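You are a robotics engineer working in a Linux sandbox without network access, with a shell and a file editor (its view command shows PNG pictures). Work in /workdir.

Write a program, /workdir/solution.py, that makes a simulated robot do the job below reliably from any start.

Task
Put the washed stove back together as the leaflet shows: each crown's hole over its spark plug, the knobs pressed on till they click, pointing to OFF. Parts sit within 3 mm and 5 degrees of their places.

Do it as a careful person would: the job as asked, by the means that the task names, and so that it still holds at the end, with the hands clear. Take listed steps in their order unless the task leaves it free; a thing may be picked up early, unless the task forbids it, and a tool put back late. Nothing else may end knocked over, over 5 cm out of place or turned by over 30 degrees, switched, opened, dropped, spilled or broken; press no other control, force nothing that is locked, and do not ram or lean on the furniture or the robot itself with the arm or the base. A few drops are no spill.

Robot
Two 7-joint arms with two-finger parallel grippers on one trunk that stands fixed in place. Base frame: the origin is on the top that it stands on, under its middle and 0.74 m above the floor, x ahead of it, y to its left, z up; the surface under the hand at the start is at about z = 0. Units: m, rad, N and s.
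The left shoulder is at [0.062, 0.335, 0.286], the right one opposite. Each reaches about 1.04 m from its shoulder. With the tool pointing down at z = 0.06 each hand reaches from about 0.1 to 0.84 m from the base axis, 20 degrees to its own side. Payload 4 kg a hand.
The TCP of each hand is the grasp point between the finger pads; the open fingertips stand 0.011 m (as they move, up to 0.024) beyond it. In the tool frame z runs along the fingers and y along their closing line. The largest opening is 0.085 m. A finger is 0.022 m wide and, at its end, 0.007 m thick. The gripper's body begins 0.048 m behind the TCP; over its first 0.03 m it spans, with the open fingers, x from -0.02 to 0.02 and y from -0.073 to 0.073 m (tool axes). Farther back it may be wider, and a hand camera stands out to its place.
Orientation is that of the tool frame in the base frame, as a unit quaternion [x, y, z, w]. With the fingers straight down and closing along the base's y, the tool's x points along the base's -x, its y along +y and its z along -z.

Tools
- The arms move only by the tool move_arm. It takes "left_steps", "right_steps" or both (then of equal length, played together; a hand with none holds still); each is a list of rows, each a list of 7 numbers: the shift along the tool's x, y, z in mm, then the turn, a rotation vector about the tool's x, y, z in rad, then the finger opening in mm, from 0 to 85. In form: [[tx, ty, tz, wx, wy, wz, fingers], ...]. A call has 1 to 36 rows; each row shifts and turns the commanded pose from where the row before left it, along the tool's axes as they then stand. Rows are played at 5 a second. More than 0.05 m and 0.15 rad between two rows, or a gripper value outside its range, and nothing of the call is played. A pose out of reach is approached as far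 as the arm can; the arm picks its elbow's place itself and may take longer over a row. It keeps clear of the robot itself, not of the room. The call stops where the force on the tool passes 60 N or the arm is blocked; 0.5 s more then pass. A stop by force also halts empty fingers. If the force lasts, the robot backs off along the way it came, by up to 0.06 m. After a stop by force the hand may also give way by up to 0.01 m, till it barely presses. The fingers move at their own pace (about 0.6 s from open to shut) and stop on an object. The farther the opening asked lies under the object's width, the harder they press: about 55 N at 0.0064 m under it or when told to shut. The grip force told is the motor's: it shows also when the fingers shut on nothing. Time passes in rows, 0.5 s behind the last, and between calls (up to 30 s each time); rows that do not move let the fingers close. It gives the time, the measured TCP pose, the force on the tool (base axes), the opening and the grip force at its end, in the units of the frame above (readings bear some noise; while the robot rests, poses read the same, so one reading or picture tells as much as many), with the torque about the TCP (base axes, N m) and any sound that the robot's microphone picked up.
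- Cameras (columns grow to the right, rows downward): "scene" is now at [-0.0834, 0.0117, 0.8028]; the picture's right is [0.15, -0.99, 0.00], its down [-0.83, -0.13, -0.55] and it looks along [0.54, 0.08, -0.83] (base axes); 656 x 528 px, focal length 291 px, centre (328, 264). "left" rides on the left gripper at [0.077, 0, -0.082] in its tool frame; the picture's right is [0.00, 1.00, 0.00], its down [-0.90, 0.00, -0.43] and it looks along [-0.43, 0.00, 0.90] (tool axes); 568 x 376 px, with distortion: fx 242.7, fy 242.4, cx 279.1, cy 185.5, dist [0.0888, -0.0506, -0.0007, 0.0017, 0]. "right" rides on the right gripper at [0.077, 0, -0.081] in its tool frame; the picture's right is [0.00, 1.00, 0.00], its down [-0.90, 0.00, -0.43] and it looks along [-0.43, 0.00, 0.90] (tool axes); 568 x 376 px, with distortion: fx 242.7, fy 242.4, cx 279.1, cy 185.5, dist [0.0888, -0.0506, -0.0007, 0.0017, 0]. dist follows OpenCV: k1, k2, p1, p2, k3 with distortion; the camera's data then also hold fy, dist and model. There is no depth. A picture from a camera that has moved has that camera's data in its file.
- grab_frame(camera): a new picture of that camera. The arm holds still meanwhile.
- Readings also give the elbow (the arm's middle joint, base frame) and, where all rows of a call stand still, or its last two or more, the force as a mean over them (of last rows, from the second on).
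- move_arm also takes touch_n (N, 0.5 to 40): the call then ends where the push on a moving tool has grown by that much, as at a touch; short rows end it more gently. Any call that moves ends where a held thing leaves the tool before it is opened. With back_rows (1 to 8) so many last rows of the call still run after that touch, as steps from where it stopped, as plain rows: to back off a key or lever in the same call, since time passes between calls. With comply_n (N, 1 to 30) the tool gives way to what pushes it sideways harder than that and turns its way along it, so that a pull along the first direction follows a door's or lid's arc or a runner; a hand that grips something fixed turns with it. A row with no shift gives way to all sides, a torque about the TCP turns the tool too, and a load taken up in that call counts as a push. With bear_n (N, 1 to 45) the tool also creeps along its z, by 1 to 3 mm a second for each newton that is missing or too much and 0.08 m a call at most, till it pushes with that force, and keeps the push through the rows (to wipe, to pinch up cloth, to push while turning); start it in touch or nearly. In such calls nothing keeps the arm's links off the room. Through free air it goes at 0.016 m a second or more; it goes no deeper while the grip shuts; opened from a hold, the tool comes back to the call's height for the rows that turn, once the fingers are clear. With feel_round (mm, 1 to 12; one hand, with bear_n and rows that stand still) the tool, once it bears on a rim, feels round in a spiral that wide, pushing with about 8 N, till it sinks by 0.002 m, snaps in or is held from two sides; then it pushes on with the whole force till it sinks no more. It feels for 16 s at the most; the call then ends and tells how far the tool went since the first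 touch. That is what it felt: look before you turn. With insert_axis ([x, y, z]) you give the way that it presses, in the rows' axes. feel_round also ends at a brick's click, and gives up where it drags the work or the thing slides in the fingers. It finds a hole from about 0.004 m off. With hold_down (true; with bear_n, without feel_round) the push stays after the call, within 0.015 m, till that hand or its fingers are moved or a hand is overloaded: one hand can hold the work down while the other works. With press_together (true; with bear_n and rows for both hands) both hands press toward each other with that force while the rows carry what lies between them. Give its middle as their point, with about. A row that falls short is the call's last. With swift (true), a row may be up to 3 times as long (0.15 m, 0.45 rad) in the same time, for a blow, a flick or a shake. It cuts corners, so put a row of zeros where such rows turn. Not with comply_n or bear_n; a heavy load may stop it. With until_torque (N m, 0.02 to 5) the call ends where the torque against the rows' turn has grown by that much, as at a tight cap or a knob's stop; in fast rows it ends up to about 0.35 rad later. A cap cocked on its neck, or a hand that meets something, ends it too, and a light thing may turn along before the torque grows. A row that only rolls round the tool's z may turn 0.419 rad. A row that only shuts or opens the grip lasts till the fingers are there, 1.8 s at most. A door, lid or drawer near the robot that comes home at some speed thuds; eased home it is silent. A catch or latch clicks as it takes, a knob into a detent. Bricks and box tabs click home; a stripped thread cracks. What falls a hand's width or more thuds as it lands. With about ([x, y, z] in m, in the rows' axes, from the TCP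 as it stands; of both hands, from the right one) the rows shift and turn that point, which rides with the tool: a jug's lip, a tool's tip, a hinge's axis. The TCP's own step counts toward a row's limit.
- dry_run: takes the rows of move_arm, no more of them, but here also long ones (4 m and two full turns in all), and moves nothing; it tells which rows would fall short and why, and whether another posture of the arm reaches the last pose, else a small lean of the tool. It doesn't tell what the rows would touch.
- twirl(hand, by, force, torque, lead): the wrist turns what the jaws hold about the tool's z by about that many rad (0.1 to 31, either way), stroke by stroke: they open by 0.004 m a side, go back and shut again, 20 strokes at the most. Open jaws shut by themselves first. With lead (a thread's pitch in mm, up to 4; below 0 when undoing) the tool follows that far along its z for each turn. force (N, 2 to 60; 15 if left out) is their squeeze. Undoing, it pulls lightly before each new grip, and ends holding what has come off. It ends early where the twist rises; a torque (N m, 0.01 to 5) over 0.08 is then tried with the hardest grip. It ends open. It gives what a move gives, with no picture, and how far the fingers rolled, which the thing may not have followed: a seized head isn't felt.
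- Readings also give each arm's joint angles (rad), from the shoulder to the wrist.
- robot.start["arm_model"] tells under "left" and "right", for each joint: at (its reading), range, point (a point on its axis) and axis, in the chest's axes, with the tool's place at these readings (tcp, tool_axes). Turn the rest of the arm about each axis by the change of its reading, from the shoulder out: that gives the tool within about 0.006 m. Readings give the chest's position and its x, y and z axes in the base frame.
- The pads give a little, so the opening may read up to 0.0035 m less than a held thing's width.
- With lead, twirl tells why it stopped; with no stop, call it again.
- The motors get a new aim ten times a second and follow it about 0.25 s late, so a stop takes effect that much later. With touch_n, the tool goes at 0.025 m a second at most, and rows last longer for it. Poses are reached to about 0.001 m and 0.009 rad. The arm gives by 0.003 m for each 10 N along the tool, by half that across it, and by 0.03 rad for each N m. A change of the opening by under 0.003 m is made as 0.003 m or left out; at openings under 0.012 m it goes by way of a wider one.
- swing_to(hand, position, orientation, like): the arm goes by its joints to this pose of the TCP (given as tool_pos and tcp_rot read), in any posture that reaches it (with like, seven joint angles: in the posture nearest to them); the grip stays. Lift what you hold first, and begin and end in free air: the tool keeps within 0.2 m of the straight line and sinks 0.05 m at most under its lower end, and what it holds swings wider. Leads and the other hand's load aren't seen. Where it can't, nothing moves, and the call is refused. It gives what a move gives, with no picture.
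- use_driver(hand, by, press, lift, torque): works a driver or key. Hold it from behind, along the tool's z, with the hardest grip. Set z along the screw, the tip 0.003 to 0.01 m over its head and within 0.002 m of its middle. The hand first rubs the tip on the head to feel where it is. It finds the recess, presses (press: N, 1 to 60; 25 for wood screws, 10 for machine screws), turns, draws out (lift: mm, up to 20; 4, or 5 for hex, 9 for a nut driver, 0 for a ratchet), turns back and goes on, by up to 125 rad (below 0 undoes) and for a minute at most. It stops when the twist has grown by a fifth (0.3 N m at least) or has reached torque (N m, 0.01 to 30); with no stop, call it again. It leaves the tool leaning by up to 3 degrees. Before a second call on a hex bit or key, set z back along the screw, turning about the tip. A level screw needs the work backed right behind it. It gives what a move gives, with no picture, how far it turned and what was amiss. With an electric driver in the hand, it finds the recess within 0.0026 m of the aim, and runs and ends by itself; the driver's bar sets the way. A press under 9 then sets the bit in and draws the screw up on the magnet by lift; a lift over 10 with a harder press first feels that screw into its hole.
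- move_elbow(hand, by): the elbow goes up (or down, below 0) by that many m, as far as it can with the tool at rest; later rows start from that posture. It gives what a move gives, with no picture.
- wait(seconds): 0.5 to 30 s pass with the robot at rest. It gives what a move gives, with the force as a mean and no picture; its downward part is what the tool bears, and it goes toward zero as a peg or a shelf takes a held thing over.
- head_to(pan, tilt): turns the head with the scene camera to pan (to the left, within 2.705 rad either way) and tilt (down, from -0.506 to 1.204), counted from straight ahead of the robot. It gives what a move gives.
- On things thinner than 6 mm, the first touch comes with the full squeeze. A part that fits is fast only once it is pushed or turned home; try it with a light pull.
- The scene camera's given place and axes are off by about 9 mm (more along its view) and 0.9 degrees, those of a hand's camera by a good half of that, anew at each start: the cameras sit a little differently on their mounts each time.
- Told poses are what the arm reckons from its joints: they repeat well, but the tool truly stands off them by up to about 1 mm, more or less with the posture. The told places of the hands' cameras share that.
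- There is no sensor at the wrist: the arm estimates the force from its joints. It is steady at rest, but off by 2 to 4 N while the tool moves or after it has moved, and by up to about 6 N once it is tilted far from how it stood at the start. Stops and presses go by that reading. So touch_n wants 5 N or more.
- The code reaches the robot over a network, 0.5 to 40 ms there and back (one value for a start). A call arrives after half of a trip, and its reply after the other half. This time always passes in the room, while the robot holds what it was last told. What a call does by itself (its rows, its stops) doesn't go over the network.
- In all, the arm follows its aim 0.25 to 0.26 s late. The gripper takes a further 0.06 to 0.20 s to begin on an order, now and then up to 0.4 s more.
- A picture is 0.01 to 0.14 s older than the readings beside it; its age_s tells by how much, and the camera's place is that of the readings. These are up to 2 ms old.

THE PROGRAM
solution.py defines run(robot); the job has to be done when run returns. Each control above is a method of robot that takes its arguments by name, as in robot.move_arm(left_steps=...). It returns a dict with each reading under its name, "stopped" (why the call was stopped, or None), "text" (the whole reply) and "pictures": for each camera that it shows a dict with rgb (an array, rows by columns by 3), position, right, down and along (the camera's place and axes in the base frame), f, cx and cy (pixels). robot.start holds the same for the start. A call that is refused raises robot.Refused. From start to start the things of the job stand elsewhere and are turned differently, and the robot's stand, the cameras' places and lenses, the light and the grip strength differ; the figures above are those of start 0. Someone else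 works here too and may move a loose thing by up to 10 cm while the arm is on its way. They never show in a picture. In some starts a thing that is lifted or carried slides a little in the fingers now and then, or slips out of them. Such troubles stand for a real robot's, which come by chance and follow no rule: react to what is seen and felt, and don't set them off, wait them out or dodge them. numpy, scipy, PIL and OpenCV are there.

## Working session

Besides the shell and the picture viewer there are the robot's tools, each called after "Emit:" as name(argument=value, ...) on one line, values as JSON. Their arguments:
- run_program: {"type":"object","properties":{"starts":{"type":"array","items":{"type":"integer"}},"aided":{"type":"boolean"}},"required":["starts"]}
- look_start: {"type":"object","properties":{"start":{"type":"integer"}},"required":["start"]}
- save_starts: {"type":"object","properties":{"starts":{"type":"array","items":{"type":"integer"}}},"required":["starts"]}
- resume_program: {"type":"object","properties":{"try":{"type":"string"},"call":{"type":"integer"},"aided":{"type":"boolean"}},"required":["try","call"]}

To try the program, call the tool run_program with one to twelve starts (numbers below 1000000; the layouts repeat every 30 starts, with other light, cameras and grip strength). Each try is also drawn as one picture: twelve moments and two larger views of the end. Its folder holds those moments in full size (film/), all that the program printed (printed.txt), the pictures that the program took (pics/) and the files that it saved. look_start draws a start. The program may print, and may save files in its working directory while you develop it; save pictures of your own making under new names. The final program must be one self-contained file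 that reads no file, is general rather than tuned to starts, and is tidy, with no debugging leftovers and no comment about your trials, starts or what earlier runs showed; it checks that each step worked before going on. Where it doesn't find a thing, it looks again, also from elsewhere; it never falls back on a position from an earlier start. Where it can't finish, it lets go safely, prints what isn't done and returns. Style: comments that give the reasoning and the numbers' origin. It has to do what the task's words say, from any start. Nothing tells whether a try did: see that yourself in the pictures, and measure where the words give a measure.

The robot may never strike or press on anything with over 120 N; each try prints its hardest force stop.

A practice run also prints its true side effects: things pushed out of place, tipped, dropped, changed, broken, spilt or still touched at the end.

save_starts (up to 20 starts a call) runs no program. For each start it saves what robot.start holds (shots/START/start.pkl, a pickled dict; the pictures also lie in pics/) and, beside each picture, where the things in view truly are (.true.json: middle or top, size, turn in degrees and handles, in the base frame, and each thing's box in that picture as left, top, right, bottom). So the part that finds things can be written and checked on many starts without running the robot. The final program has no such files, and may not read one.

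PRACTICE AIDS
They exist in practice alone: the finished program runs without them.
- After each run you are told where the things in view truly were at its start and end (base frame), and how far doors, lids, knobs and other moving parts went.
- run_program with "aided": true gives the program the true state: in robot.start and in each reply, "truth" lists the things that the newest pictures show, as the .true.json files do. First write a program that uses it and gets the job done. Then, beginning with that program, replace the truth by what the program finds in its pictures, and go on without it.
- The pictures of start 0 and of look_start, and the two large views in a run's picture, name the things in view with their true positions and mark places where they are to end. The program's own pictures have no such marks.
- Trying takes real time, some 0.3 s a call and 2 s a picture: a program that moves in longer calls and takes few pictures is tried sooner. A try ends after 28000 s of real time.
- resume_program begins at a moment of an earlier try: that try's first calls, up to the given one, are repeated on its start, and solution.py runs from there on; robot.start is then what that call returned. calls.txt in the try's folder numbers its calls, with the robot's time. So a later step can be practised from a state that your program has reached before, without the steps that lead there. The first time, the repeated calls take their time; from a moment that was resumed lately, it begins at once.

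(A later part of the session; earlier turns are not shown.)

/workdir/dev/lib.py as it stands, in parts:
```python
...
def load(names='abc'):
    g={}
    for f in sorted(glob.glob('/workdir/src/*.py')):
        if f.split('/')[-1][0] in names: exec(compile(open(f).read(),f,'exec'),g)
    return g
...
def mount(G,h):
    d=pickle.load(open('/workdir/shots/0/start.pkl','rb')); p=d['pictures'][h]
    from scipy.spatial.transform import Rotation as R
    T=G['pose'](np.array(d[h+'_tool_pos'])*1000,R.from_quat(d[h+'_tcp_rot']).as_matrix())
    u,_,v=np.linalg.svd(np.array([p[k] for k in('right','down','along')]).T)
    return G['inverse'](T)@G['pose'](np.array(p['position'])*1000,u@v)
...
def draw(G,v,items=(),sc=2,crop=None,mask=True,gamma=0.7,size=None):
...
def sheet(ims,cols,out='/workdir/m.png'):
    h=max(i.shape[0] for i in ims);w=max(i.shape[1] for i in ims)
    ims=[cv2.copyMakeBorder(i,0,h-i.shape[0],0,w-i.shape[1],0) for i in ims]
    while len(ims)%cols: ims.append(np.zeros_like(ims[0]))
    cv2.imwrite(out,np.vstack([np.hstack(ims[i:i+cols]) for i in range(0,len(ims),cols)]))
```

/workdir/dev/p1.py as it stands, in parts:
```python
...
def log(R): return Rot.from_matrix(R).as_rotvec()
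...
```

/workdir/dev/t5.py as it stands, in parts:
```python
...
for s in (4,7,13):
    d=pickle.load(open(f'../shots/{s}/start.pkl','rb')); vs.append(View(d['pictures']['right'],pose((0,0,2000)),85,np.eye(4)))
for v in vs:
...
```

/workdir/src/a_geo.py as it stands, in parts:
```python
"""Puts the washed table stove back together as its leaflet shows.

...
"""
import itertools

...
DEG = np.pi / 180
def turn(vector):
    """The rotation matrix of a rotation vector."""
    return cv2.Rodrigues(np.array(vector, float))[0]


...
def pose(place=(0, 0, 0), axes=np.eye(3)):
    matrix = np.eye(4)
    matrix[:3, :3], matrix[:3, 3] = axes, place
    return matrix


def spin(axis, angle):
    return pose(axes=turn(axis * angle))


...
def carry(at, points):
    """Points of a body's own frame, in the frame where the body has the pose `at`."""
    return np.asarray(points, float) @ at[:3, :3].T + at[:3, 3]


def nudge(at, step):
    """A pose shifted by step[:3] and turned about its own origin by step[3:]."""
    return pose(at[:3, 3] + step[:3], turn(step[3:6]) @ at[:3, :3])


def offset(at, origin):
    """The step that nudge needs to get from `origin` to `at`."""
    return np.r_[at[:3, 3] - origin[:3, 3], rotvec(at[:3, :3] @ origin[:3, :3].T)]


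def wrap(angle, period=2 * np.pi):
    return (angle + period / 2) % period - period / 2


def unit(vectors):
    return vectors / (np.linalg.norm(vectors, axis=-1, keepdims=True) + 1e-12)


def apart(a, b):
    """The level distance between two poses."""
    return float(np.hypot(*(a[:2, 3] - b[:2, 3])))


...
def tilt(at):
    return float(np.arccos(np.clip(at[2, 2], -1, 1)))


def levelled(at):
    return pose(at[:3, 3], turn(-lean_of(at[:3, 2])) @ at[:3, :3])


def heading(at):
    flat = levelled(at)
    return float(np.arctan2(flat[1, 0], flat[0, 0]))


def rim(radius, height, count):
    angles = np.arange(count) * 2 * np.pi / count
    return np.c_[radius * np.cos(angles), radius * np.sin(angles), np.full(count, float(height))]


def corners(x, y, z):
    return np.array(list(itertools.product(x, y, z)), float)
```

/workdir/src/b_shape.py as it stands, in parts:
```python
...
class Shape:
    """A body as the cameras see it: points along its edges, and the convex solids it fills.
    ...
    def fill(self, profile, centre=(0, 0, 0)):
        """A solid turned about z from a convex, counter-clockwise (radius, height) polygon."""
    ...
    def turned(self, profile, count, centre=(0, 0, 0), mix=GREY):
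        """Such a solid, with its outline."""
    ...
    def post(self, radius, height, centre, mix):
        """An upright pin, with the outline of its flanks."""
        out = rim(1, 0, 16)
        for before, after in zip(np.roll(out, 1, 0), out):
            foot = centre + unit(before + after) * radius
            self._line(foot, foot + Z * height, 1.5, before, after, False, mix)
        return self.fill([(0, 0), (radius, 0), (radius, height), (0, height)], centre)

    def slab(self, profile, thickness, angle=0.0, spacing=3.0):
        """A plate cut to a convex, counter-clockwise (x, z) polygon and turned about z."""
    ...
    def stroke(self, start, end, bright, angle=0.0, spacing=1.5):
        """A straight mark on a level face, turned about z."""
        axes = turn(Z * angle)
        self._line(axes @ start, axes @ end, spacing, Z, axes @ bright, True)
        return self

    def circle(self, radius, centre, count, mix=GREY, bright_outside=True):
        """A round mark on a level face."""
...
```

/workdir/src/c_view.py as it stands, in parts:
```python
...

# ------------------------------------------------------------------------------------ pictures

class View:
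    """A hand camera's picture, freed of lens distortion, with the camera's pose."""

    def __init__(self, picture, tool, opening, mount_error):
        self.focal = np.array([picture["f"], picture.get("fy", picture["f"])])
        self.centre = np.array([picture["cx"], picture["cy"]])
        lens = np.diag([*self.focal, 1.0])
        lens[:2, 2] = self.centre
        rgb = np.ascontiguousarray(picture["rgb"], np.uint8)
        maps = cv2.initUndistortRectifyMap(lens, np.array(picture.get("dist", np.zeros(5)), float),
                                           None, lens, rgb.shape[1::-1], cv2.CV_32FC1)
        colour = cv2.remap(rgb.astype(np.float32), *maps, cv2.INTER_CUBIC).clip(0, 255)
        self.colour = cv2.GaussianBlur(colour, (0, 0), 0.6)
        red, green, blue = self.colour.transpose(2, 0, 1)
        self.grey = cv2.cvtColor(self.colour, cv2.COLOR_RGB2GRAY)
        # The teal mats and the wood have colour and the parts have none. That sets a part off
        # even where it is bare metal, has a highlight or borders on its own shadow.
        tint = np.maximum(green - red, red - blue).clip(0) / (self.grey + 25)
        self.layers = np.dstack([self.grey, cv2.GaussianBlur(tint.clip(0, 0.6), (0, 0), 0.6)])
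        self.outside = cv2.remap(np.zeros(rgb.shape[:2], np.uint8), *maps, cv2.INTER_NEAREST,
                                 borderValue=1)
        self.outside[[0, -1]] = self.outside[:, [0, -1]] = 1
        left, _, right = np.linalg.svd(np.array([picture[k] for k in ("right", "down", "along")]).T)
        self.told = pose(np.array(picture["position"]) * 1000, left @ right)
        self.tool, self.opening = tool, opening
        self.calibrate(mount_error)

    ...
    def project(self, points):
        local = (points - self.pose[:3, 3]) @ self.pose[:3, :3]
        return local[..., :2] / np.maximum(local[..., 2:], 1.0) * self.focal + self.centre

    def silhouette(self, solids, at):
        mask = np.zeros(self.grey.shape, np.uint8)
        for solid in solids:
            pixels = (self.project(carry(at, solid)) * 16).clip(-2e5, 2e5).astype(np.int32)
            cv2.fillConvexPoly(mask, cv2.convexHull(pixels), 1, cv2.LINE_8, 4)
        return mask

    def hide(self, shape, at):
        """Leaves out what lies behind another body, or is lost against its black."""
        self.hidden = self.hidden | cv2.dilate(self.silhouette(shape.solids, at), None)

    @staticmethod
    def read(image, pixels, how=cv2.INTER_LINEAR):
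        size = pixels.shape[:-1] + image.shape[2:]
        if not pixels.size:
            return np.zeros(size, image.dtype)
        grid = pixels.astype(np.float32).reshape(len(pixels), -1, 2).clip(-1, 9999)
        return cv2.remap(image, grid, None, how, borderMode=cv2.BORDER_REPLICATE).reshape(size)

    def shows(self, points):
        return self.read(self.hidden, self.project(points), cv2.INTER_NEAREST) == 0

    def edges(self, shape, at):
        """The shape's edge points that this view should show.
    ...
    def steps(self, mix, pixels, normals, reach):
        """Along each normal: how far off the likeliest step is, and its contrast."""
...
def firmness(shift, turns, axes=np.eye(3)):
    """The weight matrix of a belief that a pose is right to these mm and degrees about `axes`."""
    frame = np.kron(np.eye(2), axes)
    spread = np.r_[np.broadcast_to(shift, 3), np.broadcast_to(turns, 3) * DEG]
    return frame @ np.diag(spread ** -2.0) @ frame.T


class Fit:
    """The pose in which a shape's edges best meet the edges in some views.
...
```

View /workdir/m.png

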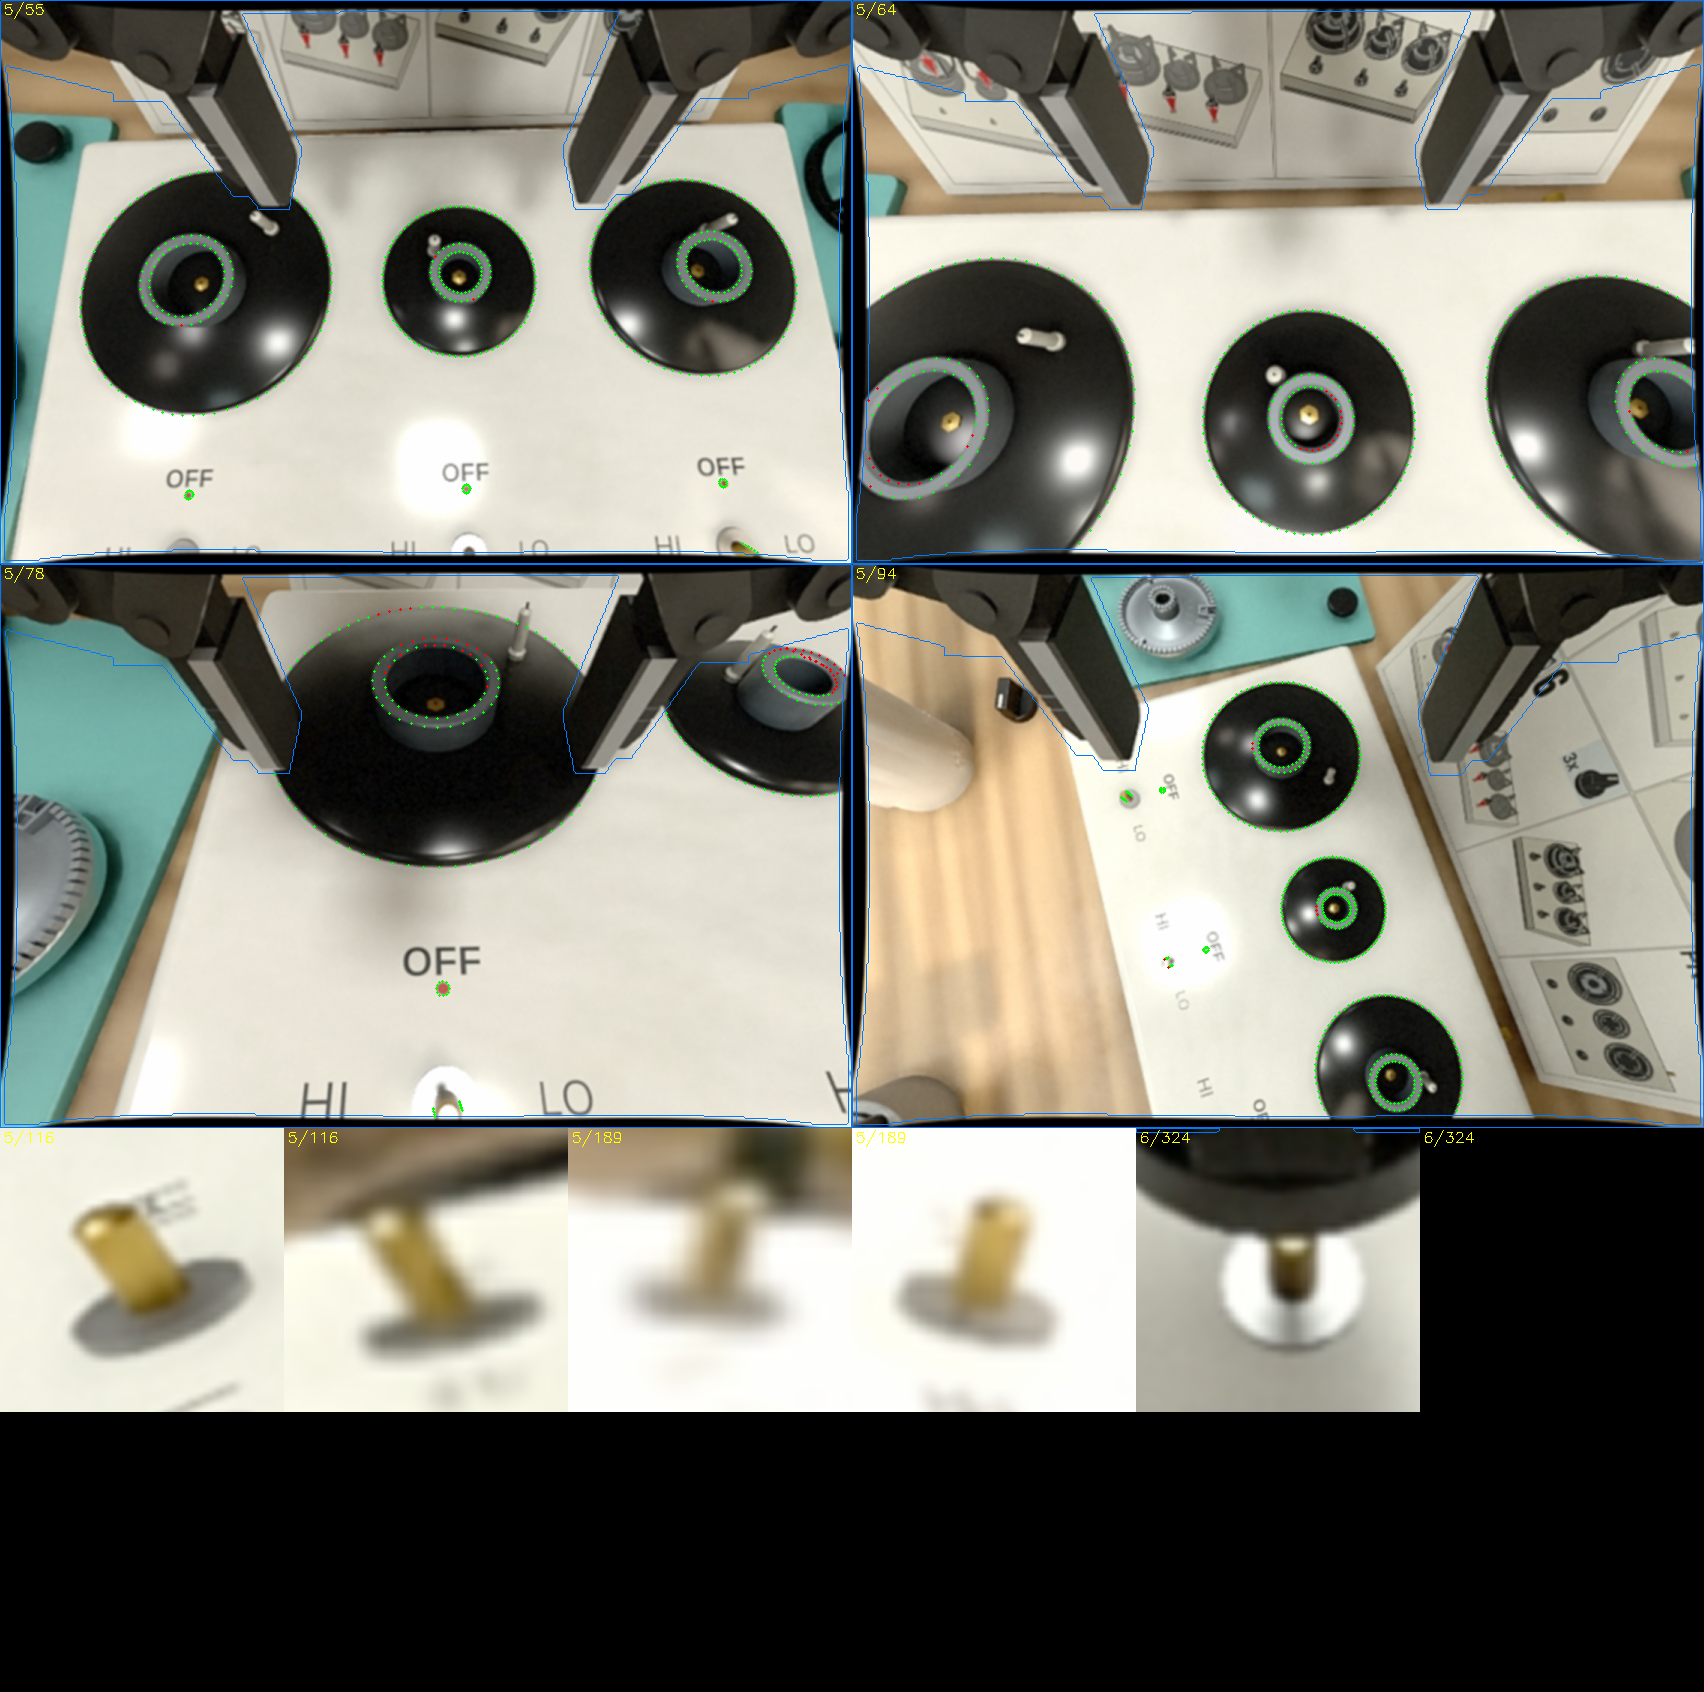

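```bash
cd /workdir; cat > src/d_parts.py <<'E'
# ------------------------------------------------------------------------ the stove and its parts
#
# All sizes were measured by triangulation from close pictures. A part's frame has its origin
# under its middle and z up; x points to a crown's hole, along a trivet's prong, or the way a
# knob points. The stove's frame has its origin on the top plate under the small burner, with x
# to its back, which is also where OFF is.

PLATE_HEIGHT = 64.7
MAT_HEIGHT = 8.0
STEM_X, DOT_X = -128.0, -101.5

Burner = namedtuple("Burner", "y bowl cup_outer cup_inner plug_angle")
BURNERS = {"large": Burner(132.0, 64.9, 22.4, 18.1, -50 * DEG),
           "small": Burner(0.0, 39.8, 14.4, 10.1, 40 * DEG),
           "medium": Burner(-121.0, 51.9, 17.4, 13.0, -20 * DEG)}

# A way to hold a part: the point between the pads, the angles about z that the tool's x may
# have, the width there, how far the tips should reach past that point, and the lowest height
# on the part that they may come to. `cost` ranks the less firm grips behind the others.
Grip = namedtuple("Grip", "point angles width depth lowest cost")
ANY_ANGLE = np.arange(24) * 15 * DEG


@dataclass(eq=False)
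class Kind:
    name: str
    shape: Shape            # for measuring
    radius: float
    height: float
    circles: list           # (radius, height, +1 if dark inside): what the search looks for first
    grips: list
    period: float           # the turn after which it is the same again; 0 if it is round
    seat: float = 0.0       # its height over the top plate when it is in place
    rough: Shape = None     # for telling it from afar, where `shape` is too fine for that
    pitch: float = 0.0      # the turn after which it only looks nearly the same
    max_pitch: float = 40   # degrees that the hand may lean against it


def make_stove():
    shape = Shape()
    for burner in BURNERS.values():
        bowl, cup = burner.bowl, (0, burner.y, 17.3)
        shape.turned([(0, 0), (bowl, 0), (bowl, 2.8), (0, 9)], 80, Y * burner.y)
        shape.circle(burner.cup_inner, cup, 24)
        shape.circle(burner.cup_outer, cup, 24, bright_outside=False)
        shape.circle(1.7, (DOT_X, burner.y, 0), 16, COLOURED_INSIDE)
        shape.post(3.1, 11, np.array([STEM_X, burner.y, 3]), COLOURED_INSIDE)
    return Kind("stove", shape, 205, 25, [(BURNERS["small"].bowl, 2, 1)], [], 2 * np.pi)


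def make_crown(size, radius, top, teeth, frame_radius, bore, tube_top=None):
    """Teeth round the rim, two lugs, and two bars that frame the hole for the spark plug."""
    shape, outer, pitch = Shape(), radius - 1.3, 2 * np.pi / teeth
    for tooth in range(2, teeth - 1):
        for side in (-1, 1):
            shape.stroke((outer - 3.5, -side, top), (outer - 0.5, -side, top), -side * Y,
                         (tooth + side / 2) * pitch)
        if abs(abs(wrap(tooth * pitch)) - 120 * DEG) * outer > 3.5:
            shape.stroke((outer - 4, -1, top), (outer - 4, 1, top), X, tooth * pitch)
    for sign, side in itertools.product((-1, 1), repeat=2):
        shape.stroke((outer - 10, side * 1.5, top), (outer - 4, side * 1.5, top), -side * Y,
                     sign * 120 * DEG, 1.0)
        shape.stroke((frame_radius, side * 0.7, top), (outer - 2 - 2 * side * sign, side * 0.7, top),
                     -side * Y, sign * np.arcsin(5.7 / outer), 1.0)
    mouth = Z * (tube_top or top - 2)
    shape.circle(bore, mouth, 24)
    shape.fill([(0, 0), (bore + 5, 0), (radius, top - 12), (radius, top), (0, top)])
    rough = Shape().circle(outer + 0.2, Z * top, 48, COLOUR).circle(bore, mouth, 20)
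    if tube_top:    # too wide for the fingers, so it is held by the tube in its middle
        shape.fill([(0, top), (13, top), (13, tube_top), (0, tube_top)])
        grip = Grip((0, 0, tube_top - 6), ANY_ANGLE, 26.5, 5, tube_top - 12, 0)
    else:
        grip = Grip((0, 0, top - 8), ANY_ANGLE, 2 * radius, 6, 4, 0)
    return Kind(size + " crown", shape, radius, tube_top or top, [(outer, top, 1)], [grip],
                2 * np.pi, 8.3, rough, pitch, 24)


def make_ring():
    """Only its top face is used: its walls mirror whatever it lies on."""
    shape = Shape().circle(53, Z * 6, 72, EITHER).circle(32.8, Z * 6, 48, EITHER, False)
    shape.fill([(33, 1), (53, 1), (53, 6), (33, 6)])
    grips = [Grip((0, side * 42.5, 4), [0], 21.1, 4, -1, 0) for side in (-1, 1)]
    return Kind("ring", shape, 53, 8, [(53, 6, 1), (32.8, 6, -1)], grips, 0, 28, max_pitch=16)


def make_cap(size, radius, seat):
    shape = Shape().turned([(0, 1.2), (radius, 1.2), (radius - 0.5, 4.9), (0, 6.5)], 48)
    grip = Grip((0, 0, 3), [0], 2 * radius, 5, -4.5, 0)
    return Kind(size + " cap", shape, radius, 6.5, [(radius, 3, 1)], [grip], 0, seat, max_pitch=32)


def make_trivet(size, radius, tip):
    """A ring with four prongs; it is held by a prong's bar, with the camera over its middle."""
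    shape = Shape().turned([(radius - 6.7, 0), (radius + 0.2, 0), (radius + 0.2, 7.3),
                            (radius - 6.7, 7.3)], 72)
    bend, corner = (radius - 7.6, 47), (radius, 54.3)
    leg = [(radius - 6.5, 7.3), (radius, 7.3), corner, bend]
    bar = [(tip + 4, 49.3), bend, corner, (radius - 3.7, 58), (tip, 58), (tip, 53.5)]
    grips = []
    for angle in np.arange(4) * np.pi / 2:
        shape.slab(leg, 6.9, angle, 4).slab(bar, 6.9, angle, 4)
        point = turn(Z * angle) @ (tip + 17, 0, 53)
        grips += [Grip(point, [angle + np.pi], 6.9, 11, 35, 0), Grip(point, [angle], 6.9, 11, 35, 2)]
    return Kind(size + " trivet", shape, radius, 58, [(radius, 4, 1), (radius - 7, 4, -1)], grips,
                np.pi / 2, 1.3, max_pitch=16)


def make_knob():
    """A disc with a fin on it; the white stripe on the fin is its pointer."""
    shape = Shape().turned([(0, 0), (18.1, 0), (18.1, 8.2), (0, 8.2)], 36)
    shape.slab([(-17.4, 8.2), (17.4, 8.2), (16.9, 25.5), (15.6, 26.8), (-15.6, 26.8), (-16.9, 25.5)],
               11.0)
    for side in (-1, 1):
        shape.stroke((3, side * 1.2, 26.8), (15.5, side * 1.2, 26.8), -side * Y)
        shape.stroke((9.25 + side * 6.25, -1.2, 26.8), (9.25 + side * 6.25, 1.2, 26.8), -side * X)
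    grips = [Grip((0, 0, 18), [0, np.pi], 12.5, 8, 9.5, 0),
             Grip((0, 0, 18), [-np.pi / 2, np.pi / 2], 34, 8, 9.5, 1.5)]
    return Kind("knob", shape, 18, 27, [(18, 6, 1)], grips, 2 * np.pi, 3.3, pitch=np.pi)


STOVE = make_stove()
CROWNS = {"large": make_crown("large", 50, 21.7, 58, 32, 7.4, tube_top=38),
          "small": make_crown("small", 23.6, 21.7, 26, 9.7, 4.6),
          "medium": make_crown("medium", 27.5, 23.7, 32, 11.5, 5.7)}
RING = make_ring()
CAPS = {"large": make_cap("centre", 16.6, 44.3),
        "small": make_cap("small", 27, 28.3),
        "medium": make_cap("medium", 30, 30.3)}
TRIVETS = {"large": make_trivet("large", 73, 27),
           "small": make_trivet("small", 48, 17),
           "medium": make_trivet("medium", 60, 22)}
KNOB = make_knob()
KINDS = [*CROWNS.values(), RING, *CAPS.values(), *TRIVETS.values(), KNOB]


E
sed -i 's/^import itertools$/import itertools\nfrom collections import namedtuple\nfrom dataclasses import dataclass/' src/a_geo.py
python3 - <<'E'
s=open('/workdir/src/c_view.py').read()
s=s.replace('''        self.outside = cv2.remap(''','''        self.slopes = slopes(self.layers)
        self.outside = cv2.remap(''')
s=s.replace('''class View:
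''','''def slopes(layers):
    """The directions in which brightness and colourfulness rise, fading where they barely do."""
    fields = []
    for layer, faint in ((np.log(layers[..., 0] + 15), 0.05), (layers[..., 1].copy(), 0.025)):
        rise = [cv2.Sobel(layer, cv2.CV_32F, *order, scale=1 / 8) for order in ((1, 0), (0, 1))]
        size = cv2.magnitude(*rise) + faint
        fields += [part / size for part in rise]
    return np.dstack(fields)


class View:
''')
s=s.replace('''    def silhouette(self''','''    def lift(self, pixel, height):
        """The point at this height that a pixel shows."""
        ray = self.pose[:3, :3] @ np.r_[(pixel - self.centre) / self.focal, 1]
        return self.pose[:3, 3] + ray * (height - self.pose[2, 3]) / min(ray[2], -1e-3)

    def silhouette(self''')
s=s.replace('''    def hide(self, shape, at):
        """Leaves out what lies behind another body, or is lost against its black."""
        self.hidden = self.hidden | cv2.dilate(self.silhouette(shape.solids, at), None)
''','''    def without(self, *bodies):
        """This view less what lies behind these (solids, pose), or is lost against their black."""
        rest = copy.copy(self)
        for solids, at in bodies:
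            rest.hidden = rest.hidden | cv2.dilate(self.silhouette(solids, at), None)
        return rest
''')
open('/workdir/src/c_view.py','w').write(s)
E
sed -i 's/^import itertools$/import copy\nimport itertools/' src/a_geo.py
cat > src/e_find.py <<'E'
# ------------------------------------------------------------------------------- finding things

Sighting = namedtuple("Sighting", "kind pose score view")

SURE = 0.6      # a true match scores 0.7 to 0.95; a wrong shape on a part stays under this


def slide(view, shape, start, spread):
    """Slides a pose level, by up to `spread` px, to where its edges run with the picture's."""
    index, pixels, normals, _ = view.edges(shape, start)
    if len(index) < 12:
        return 0.0, start
    line = np.arange(-spread, spread + 0.1, max(1.0, spread / 5))
    shifts = np.array(list(itertools.product(line, line)))
    rises = view.read(view.slopes, pixels[:, None] + shifts)
    wanted = (shape.mix[index, :, None] * normals[:, None]).reshape(-1, 4, 1)
    agreement = (rises @ wanted).clip(0, 1).mean(0)[:, 0]
    best = np.argmax(agreement)
    middle = carry(start, shape.points[index].mean(0))
    moved = view.lift(view.project(middle) + shifts[best], middle[2])
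    return agreement[best], pose(moved - middle) @ start


def match(view, shape, starts, belief, spread=4, tries=1):
    """The best fit from the few most promising of many starting poses."""
    ranked = sorted((slide(view, shape, start, spread) for start in starts), key=lambda r: -r[0])
    fits = [Fit(shape, [view], start, belief, reaches=(4, 3, 2, 2)) for _, start in ranked[:tries]]
    return max(fits, key=lambda fit: fit.score)


def evidence(views, shape, at):
    """How many of a shape's edge points lie on an edge just as it stands, less those that don't."""
    total = 0.0
    for view in views:
        index, pixels, normals, _ = view.edges(shape, at)
        found, contrast = view.steps(shape.mix[index], pixels, normals, 1.5)
        total += ((contrast / Fit.FAINT / 2).clip(0, 1) * np.exp(-(found + Fit.BLEED) ** 2) - 0.5).sum()
    return total


def true_turn(views, kind, at):
    """Of the turns in which a crown or a knob looks nearly alike, the right one and its lead."""
    options = [at @ spin(Z, angle) for angle in np.arange(0, 2 * np.pi - 1e-3, kind.pitch)]
    marks = np.array([evidence(views, kind.shape, option) for option in options])
    second, best = np.argsort(marks)[-2:]
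    return options[best], marks[best] - marks[second]


def circle_peaks(view, kinds, floor, around, reach):
    """For each kind, the places on a level floor where the picture shows circles of its size."""
    eye = view.pose[:3, 3]
    cell = float(np.clip((eye[2] - floor) / 250, 1.0, 1.7))
    line = np.arange(-reach, reach, cell, dtype=np.float32)
    plan = np.stack(np.meshgrid(line + around[0], line + around[1], [floor]), -1)[:, :, 0]
    pixels = view.project(plan)
    # Beyond 60 degrees from the vertical, a part hides too much of itself.
    shown = view.read(view.hidden, pixels, cv2.INTER_NEAREST) == 0
    shown &= np.hypot(plan[..., 0] - eye[0], plan[..., 1] - eye[1]) < 1.75 * (eye[2] - floor)
    left, top, width, height = cv2.boundingRect(shown.astype(np.uint8))
    if min(width, height) < 20:
        return []
    box = np.s_[top:top + height, left:left + width]
    rises = slopes(view.read(view.layers, pixels[box])) * shown[box][..., None]
    dark, bare = rises[..., :2] + 0.3 * rises[..., 2:], rises[..., 2:] + 0.3 * rises[..., :2]
    peaks = []
    for kind in kinds:
        grow = (eye[2] - floor) / (eye[2] - floor - kind.circles[0][1])
        size = int(kind.circles[0][0] * grow / cell) + 5
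        across = np.stack(np.meshgrid(*[np.arange(-size, size + 1.0)] * 2), -1)
        band = sum(sign * np.exp(-((np.linalg.norm(across, axis=2) - radius * grow / cell) / 1.5) ** 2)
                   for radius, _, sign in kind.circles)
        kernel = (unit(across) * band[..., None] / abs(band).sum()).astype(np.float32)
        field = bare if kind.rough else dark
        votes = sum(cv2.filter2D(field[..., i], -1, kernel[..., i], borderType=cv2.BORDER_CONSTANT)
                    for i in (0, 1))
        for _ in range(6 if kind is KNOB else 2):
            _, vote, _, (column, row) = cv2.minMaxLoc(votes)
            if vote < 0.22:
                break
            cv2.circle(votes, (column, row), int(0.8 * size), 0, -1)
            place = plan[box][row, column].astype(float)
            place[:2] = eye[:2] + (place[:2] - eye[:2]) / grow
            peaks.append((kind, place))
    return peaks


def recognise(view, kind, place):
    """Fits a kind at a place, whichever way it is turned, and tipped if it may be on an edge."""
    shape = kind.rough or kind.shape
    angles = [0] if kind.rough or not kind.period else np.arange(0, kind.period, 15 * DEG)
    starts = [pose(place, turn(Z * angle)) for angle in angles]
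    fit = match(view, shape, starts, firmness((10, 10, 4), (2, 2, 20)), tries=min(2, len(starts)))
    # One side on a mat's edge tips a part by about that edge's height over its width.
    if 0.3 < fit.score < 0.85:
        slant = np.arctan(MAT_HEIGHT / (1.25 * kind.radius))
        starts = [nudge(start, np.r_[0, 0, 0, axis * slant])
                  for start in (starts[::2] if kind is KNOB else [levelled(fit.pose)])
                  for axis in rim(1, 0, 6)]
        tipped = match(view, shape, starts, firmness((10, 10, 4), (8, 8, 20)), tries=3)
        if tipped.score > fit.score + 0.05:
            fit = tipped
    return Sighting(kind, fit.pose, fit.score * min(1, fit.count / 30), view)


def clash(first, second):
    """Whether two sightings lie too near each other to be two things."""
    small, large = sorted((first.kind.radius, second.kind.radius))
    hollow = small < 35 and any(s.kind in TRIVETS.values() for s in (first, second))
    return not hollow and apart(first.pose, second.pose) < 0.6 * small + 0.8 * large


def scan(view, kinds, floor, around, reach):
    """The parts that a view shows on a floor, the surest first."""
    found = [recognise(view, kind, place)
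             for kind, place in circle_peaks(view, kinds, floor, around, reach)]
    kept = []
    for sighting in sorted(found, key=lambda s: -s.score):
        if sighting.score > 0.5 and not any(clash(sighting, other) for other in kept):
            kept.append(sighting)
    return kept


def find_stove(view):
    best = None
    for _, place in circle_peaks(view, [STOVE], PLATE_HEIGHT, view.pose[:2, 3], 400):
        starts = [pose(place, turn(Z * angle * DEG)) for angle in range(-24, 25, 3)]
        fit = match(view, STOVE.shape, starts, firmness(20, 3), spread=8)
        fit = Fit(STOVE.shape, [view], fit.pose, firmness(20, 3))
        if fit.score > SURE and fit.count > 150 and (best is None or fit.score > best.score):
            best = fit
    return best


E
cat > dev/t10.py <<'E'
from lib import *
G=load('abcde'); globals().update({k:v for k,v in G.items() if not k.startswith('__')})
from scipy.spatial.transform import Rotation as R
def tname(n): return n.replace('stove ','')
ims=[]
for s in map(int,sys.argv[1:]):
    d=pickle.load(open(f'../shots/{s}/start.pkl','rb'))
    T=json.load(open(f'../shots/{s}/pics/000_scene.true.json'))['things']; st=[t for t in T if t['name']=='table stove'][0]
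    S=pose(np.r_[st['centre'][:2],0.0647]*1000,turn(Z*(st['yaw']+90)*DEG))@pose((31.1,-12.7,0))
    for h in('left','right'):
        t0=time.time()
        v=View(d['pictures'][h],pose(np.array(d[h+'_tool_pos'])*1000,R.from_quat(d[h+'_tcp_rot']).as_matrix()),85,np.eye(4)); v.name=f'{s}{h}'
        f=find_stove(v); t1=time.time()
        if f: print(s,h,'stove',offset(f.pose,S)[:3].round(1),(offset(f.pose,S)[3:]/DEG).round(1),round(f.score,2),f.count,round(t1-t0,2))
        w=v.without(([corners((-165,100),(-200,225),(-65,0)),np.vstack([corners((110,340),(-205,230),[-65]),corners((250,340),(-205,230),[205])])],S))
        res=scan(w,KINDS,9,v.pose[:2,3],600); t2=time.time()
        TT=[t for t in json.load(open(f'../shots/{s}/pics/000_{h}.true.json'))['things'] if any(k.name==tname(t['name']) for k in KINDS)]
        out=[]
        for r in res:
            m=[t for t in TT if tname(t['name'])==r.kind.name and np.hypot(*(np.array(t['centre'][:2])*1000-r.pose[:2,3]))<25]
            if m: TT.remove(m[0]); out.append(f"{r.kind.name} {r.score:.2f}"+(f" tilt {tilt(r.pose)/DEG:.0f}/{m[0]['tilt']}" if m[0]['tilt'] or tilt(r.pose)>4*DEG else '')+(f" dyaw {wrap(heading(r.pose)/DEG-m[0]['yaw']-90,360):.0f}" if r.kind is KNOB else ''))
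            else: out.append(f"FALSE {r.kind.name} {r.score:.2f} {r.pose[:3,3].round()}")
        for t in TT:
            p=np.array([t['centre']])*1000
            if w.shows(p+rim(t['size'][0]*400,0,12)).mean()>0.7: out.append(f"MISS {t['name']} tilt {t['tilt']}")
        print(s,h,f'{t2-t1:.1f}s','; '.join(out))
        ims.append(draw(G,w,[(r.kind.rough or r.kind.shape,r.pose) for r in res],sc=1.5))
sheet(ims[1::2][:6],2)
E
cd dev; python3 t10.py 0 1 2 3 4 5 6 7 8 9 10 11 12 13
```

```text
0 left stove [-2.7 -2.3  5.3] [-0.3  0.6  0. ] 0.97 474 0.15
0 left 0.7s centre cap 0.96; large trivet 0.96 tilt 5/5; small cap 0.95; medium trivet 0.95; small trivet 0.94; large crown 0.89; medium cap 0.82 tilt 7/0; medium crown 0.77; small crown 0.76; FALSE knob 0.58 [ 507. -387.    8.]; FALSE knob 0.54 [ 457. -265.    9.]; FALSE knob 0.54 [ 519. -232.    9.]
0 right stove [ 0.7  2.9 11.5] [ 0.3  0.  -0.4] 0.97 340 0.11
0 right 0.6s medium trivet 0.95; small trivet 0.94; knob 0.89 dyaw -0; medium crown 0.88; FALSE medium cap 0.86 [ 260. -192.    7.]; FALSE medium crown 0.76 [ 333. -175.    5.]; knob 0.72 dyaw 1; FALSE small cap 0.58 [ 261. -287.    9.]; MISS small stove crown tilt 0; MISS small stove cap tilt 0
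1 left stove [-6.1 -3.1 12.6] [-0.1  0.  -0.3] 0.97 432 0.12
1 left 0.7s large trivet 0.96; small trivet 0.95; centre cap 0.92; large crown 0.86 tilt 4/0; FALSE centre cap 0.63 [ 531. -238.    9.]; FALSE knob 0.61 [ 461. -270.    9.]; FALSE knob 0.60 [547. 605.   9.]; FALSE medium crown 0.59 [ 266. -191.    9.]; ring 0.56 tilt 6/0
1 right 0.7s small trivet 0.95; medium trivet 0.93; medium crown 0.78; knob 0.69 dyaw -0
2 left stove [-1.6  2.4  0.4] [0.2 0.  0. ] 0.94 474 0.12
2 left 0.8s small cap 0.98; centre cap 0.98; large trivet 0.94; small trivet 0.92; large crown 0.81 tilt 5/0; medium trivet 0.78 tilt 7/6; small crown 0.75 tilt 13/0; ring 0.69 tilt 6/0; FALSE centre cap 0.67 [554. 622.   9.]; FALSE knob 0.50 [540. 601.   9.]
2 right stove [-5.  -1.8  2.7] [-0.2  0.4 -0.3] 0.95 293 0.12
2 right 0.6s small trivet 0.94; knob 0.93 tilt 18/18 dyaw -1; medium trivet 0.93 tilt 6/6; medium crown 0.87 tilt 12/0; FALSE medium crown 0.65 [332. -98.   5.]; FALSE knob 0.57 [ 584. -258.    9.]; MISS small stove crown tilt 0
3 left stove [ 2.5 -7.5 -6.7] [-0.3 -0.3 -0.4] 0.96 474 0.11
3 left 0.7s centre cap 0.99; small cap 0.97; medium cap 0.97; small trivet 0.96; large trivet 0.95 tilt 6/6; knob 0.92 dyaw 2; medium trivet 0.92 tilt 6/7; large crown 0.91; medium crown 0.80 tilt 8/0; small crown 0.80 tilt 14/0; ring 0.66 tilt 4/0; FALSE knob 0.56 [ 460. -238.    9.]; FALSE knob 0.55 [ 519. -202.    9.]
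3 right 0.6s medium trivet 0.96 tilt 7/7; small trivet 0.95; knob 0.92 dyaw 0; small crown 0.86 tilt 12/0; medium crown 0.85; FALSE knob 0.58 [ 561. -364.    9.]
4 left stove [ 8.  -5.3  2.4] [-0.3 -0.5 -0.5] 0.85 474 0.12
4 left 0.7s centre cap 0.98; small cap 0.96; medium cap 0.94; large trivet 0.93 tilt 5/5; small trivet 0.93; medium trivet 0.90 tilt 6/7; large crown 0.81 tilt 4/0; FALSE large crown 0.80 [301. 513.   9.]; small crown 0.73 tilt 13/0; FALSE centre cap 0.62 [ 592. -237.    9.]; MISS medium stove crown tilt 0
4 right 0.6s small trivet 0.94; medium trivet 0.94 tilt 6/7; medium crown 0.93; knob 0.92 dyaw 2; small crown 0.89; knob 0.89 tilt 19/26 dyaw -1; FALSE knob 0.64 [ 574. -377.    9.]
5 left stove [-2.1  1.7 15. ] [-0.4 -0.3  0. ] 0.96 374 0.13
5 left 0.8s large trivet 0.97 tilt 5/6; small trivet 0.93; FALSE large trivet 0.91 [ 488. -422.   10.]; centre cap 0.89 tilt 12/0; large crown 0.81 tilt 5/0; FALSE medium cap 0.69 [ 389. -203.    8.]; FALSE knob 0.64 [ 462. -295.    9.]; FALSE knob 0.59 [ 535. -260.    9.]; FALSE small cap 0.53 [602. 581.  10.]; FALSE knob 0.51 [ 509. -364.    8.]; MISS small stove crown tilt 0; MISS medium stove crown tilt 0
5 right 0.7s small trivet 0.94; medium trivet 0.94; knob 0.92 dyaw -0; medium crown 0.86; small crown 0.86 tilt 13/0; FALSE knob 0.53 [ 544. -409.    9.]
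6 left stove [1.1 2.7 0.7] [ 0.4 -0.3 -0.1] 0.94 384 0.12
6 left 0.7s medium trivet 0.94; centre cap 0.93; small trivet 0.92; large crown 0.79; FALSE ring 0.70 [535. 542.   8.]; FALSE small cap 0.68 [ 366. -189.   12.]; FALSE knob 0.57 [ 527. -210.    9.]; FALSE knob 0.53 [ 465. -247.    8.]; MISS small stove crown tilt 0
6 right 0.7s small trivet 0.91; medium trivet 0.89; FALSE medium cap 0.85 [ 363. -189.    8.]; knob 0.84 tilt 15/17 dyaw -4; medium crown 0.82 tilt 12/0; MISS small stove crown tilt 0
7 left stove [-5.   0.5  4.6] [-0.1  0.7 -0.1] 0.95 274 0.12
7 left 0.6s centre cap 0.94; small trivet 0.94; FALSE small cap 0.74 [ 343. -221.    8.]; FALSE knob 0.65 [ 486. -238.   10.]; FALSE knob 0.51 [ 429. -248.    9.]; MISS small stove crown tilt 0
7 right 0.6s medium trivet 0.92; knob 0.88 dyaw -2; small trivet 0.87; small crown 0.86 tilt 15/0; medium crown 0.83 tilt 10/0; FALSE knob 0.53 [ 517. -335.    9.]
8 left stove [ 3.6 -3.5 -0.7] [-0.8 -0.5 -0.2] 0.96 391 0.11
8 left 0.7s centre cap 0.98; small trivet 0.94; large trivet 0.91; large crown 0.87; small crown 0.69; FALSE knob 0.56 [ 471. -252.    9.]; FALSE centre cap 0.54 [ 540. -231.    9.]; FALSE knob 0.52 [549. 555.   9.]
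8 right stove [-6.8  2.2 11.3] [ 0.1 -0.1 -0.6] 0.95 314 0.11
8 right 0.6s knob 0.97 dyaw 1; medium trivet 0.95 tilt 5/6; small trivet 0.94; knob 0.90 dyaw -3; FALSE medium cap 0.89 [ 262. -187.    7.]; medium crown 0.81 tilt 16/0; medium cap 0.78 tilt 15/0; FALSE medium crown 0.77 [ 350. -184.    5.]; FALSE knob 0.55 [ 565. -424.    9.]; FALSE centre cap 0.55 [ 512. -468.    9.]; MISS small stove crown tilt 0; MISS small stove cap tilt 0
9 left stove [ 3.7 -0.3 -5.3] [ 0.   0.1 -0.1] 0.96 474 0.12
9 left 0.7s centre cap 0.98; small cap 0.97; small trivet 0.95; large trivet 0.95 tilt 5/4; medium cap 0.93; knob 0.90 dyaw -4; medium trivet 0.90 tilt 7/8; large crown 0.90; small crown 0.80 tilt 12/0; medium crown 0.79 tilt 8/0; FALSE large crown 0.58 [285. 506.   8.]; FALSE knob 0.51 [592. 526.   9.]
9 right 0.6s medium trivet 0.94 tilt 7/8; small trivet 0.92; knob 0.88 dyaw -3; medium crown 0.84 tilt 13/0; small crown 0.83 tilt 16/0
10 left stove [ 3.6 -1.   9.3] [-0.4 -0.1  1.1] 0.97 384 0.12
10 left 0.7s large trivet 0.97 tilt 5/5; small trivet 0.96; centre cap 0.92; large crown 0.84; FALSE small cap 0.84 [ 325. -149.    8.]; FALSE centre cap 0.64 [ 484. -210.   10.]; MISS small stove crown tilt 0
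10 right stove [ 0.2 -1.8 -3.1] [-0.3 -0.3  0.3] 0.97 250 0.12
10 right 0.6s small trivet 0.94; medium trivet 0.93 tilt 6/6; knob 0.90 dyaw 0; medium crown 0.88; small crown 0.81 tilt 13/0; FALSE centre cap 0.52 [ 510. -342.    9.]
11 left stove [  8.9   0.7 -13.7] [-0.3 -0.9  0.7] 0.95 384 0.14
11 left 0.7s centre cap 0.98; small trivet 0.94; medium trivet 0.91 tilt 6/6; large trivet 0.90 tilt 4/5; large crown 0.79; small crown 0.67; FALSE knob 0.57 [ 532. -205.    8.]; FALSE knob 0.50 [ 474. -237.    9.]
11 right 0.7s knob 0.94 dyaw -0; small trivet 0.92; medium trivet 0.92 tilt 6/6; medium crown 0.80; small crown 0.80 tilt 14/0; FALSE centre cap 0.56 [ 583. -376.    9.]
12 left stove [-1.4  6.5 -1.5] [ 0.5 -0.3 -0.2] 0.97 463 0.12
12 left 0.7s centre cap 0.96; large trivet 0.96 tilt 4/5; small trivet 0.94; large crown 0.93; small cap 0.89; FALSE small cap 0.79 [ 364. -134.   10.]; ring 0.59 tilt 9/0; FALSE knob 0.58 [ 523. -157.    9.]; MISS small stove crown tilt 0
12 right stove [-1.1 -1.   2.7] [-0.1  0.2 -0.2] 0.97 333 0.11
12 right 0.6s small trivet 0.94; medium trivet 0.94 tilt 6/6; medium crown 0.94; small cap 0.93; knob 0.91 tilt 21/25 dyaw -5; small crown 0.88; medium cap 0.79 tilt 13/0; FALSE knob 0.60 [ 548. -359.    9.]
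13 left stove [ 2.1 -2.8  4.7] [ 0.  -0.2  0.4] 0.95 432 0.12
13 left 0.6s centre cap 0.95; large trivet 0.94; small trivet 0.92; small crown 0.79; large crown 0.71 tilt 5/0; FALSE centre cap 0.59 [598. 508.   9.]; FALSE knob 0.58 [ 528. -220.    9.]
13 right 0.6s small trivet 0.94; knob 0.90 dyaw 1; medium trivet 0.89; medium crown 0.88; small crown 0.78 tilt 16/0; FALSE knob 0.52 [ 515. -216.    8.]; FALSE knob 0.50 [ 549. -312.    9.]
```

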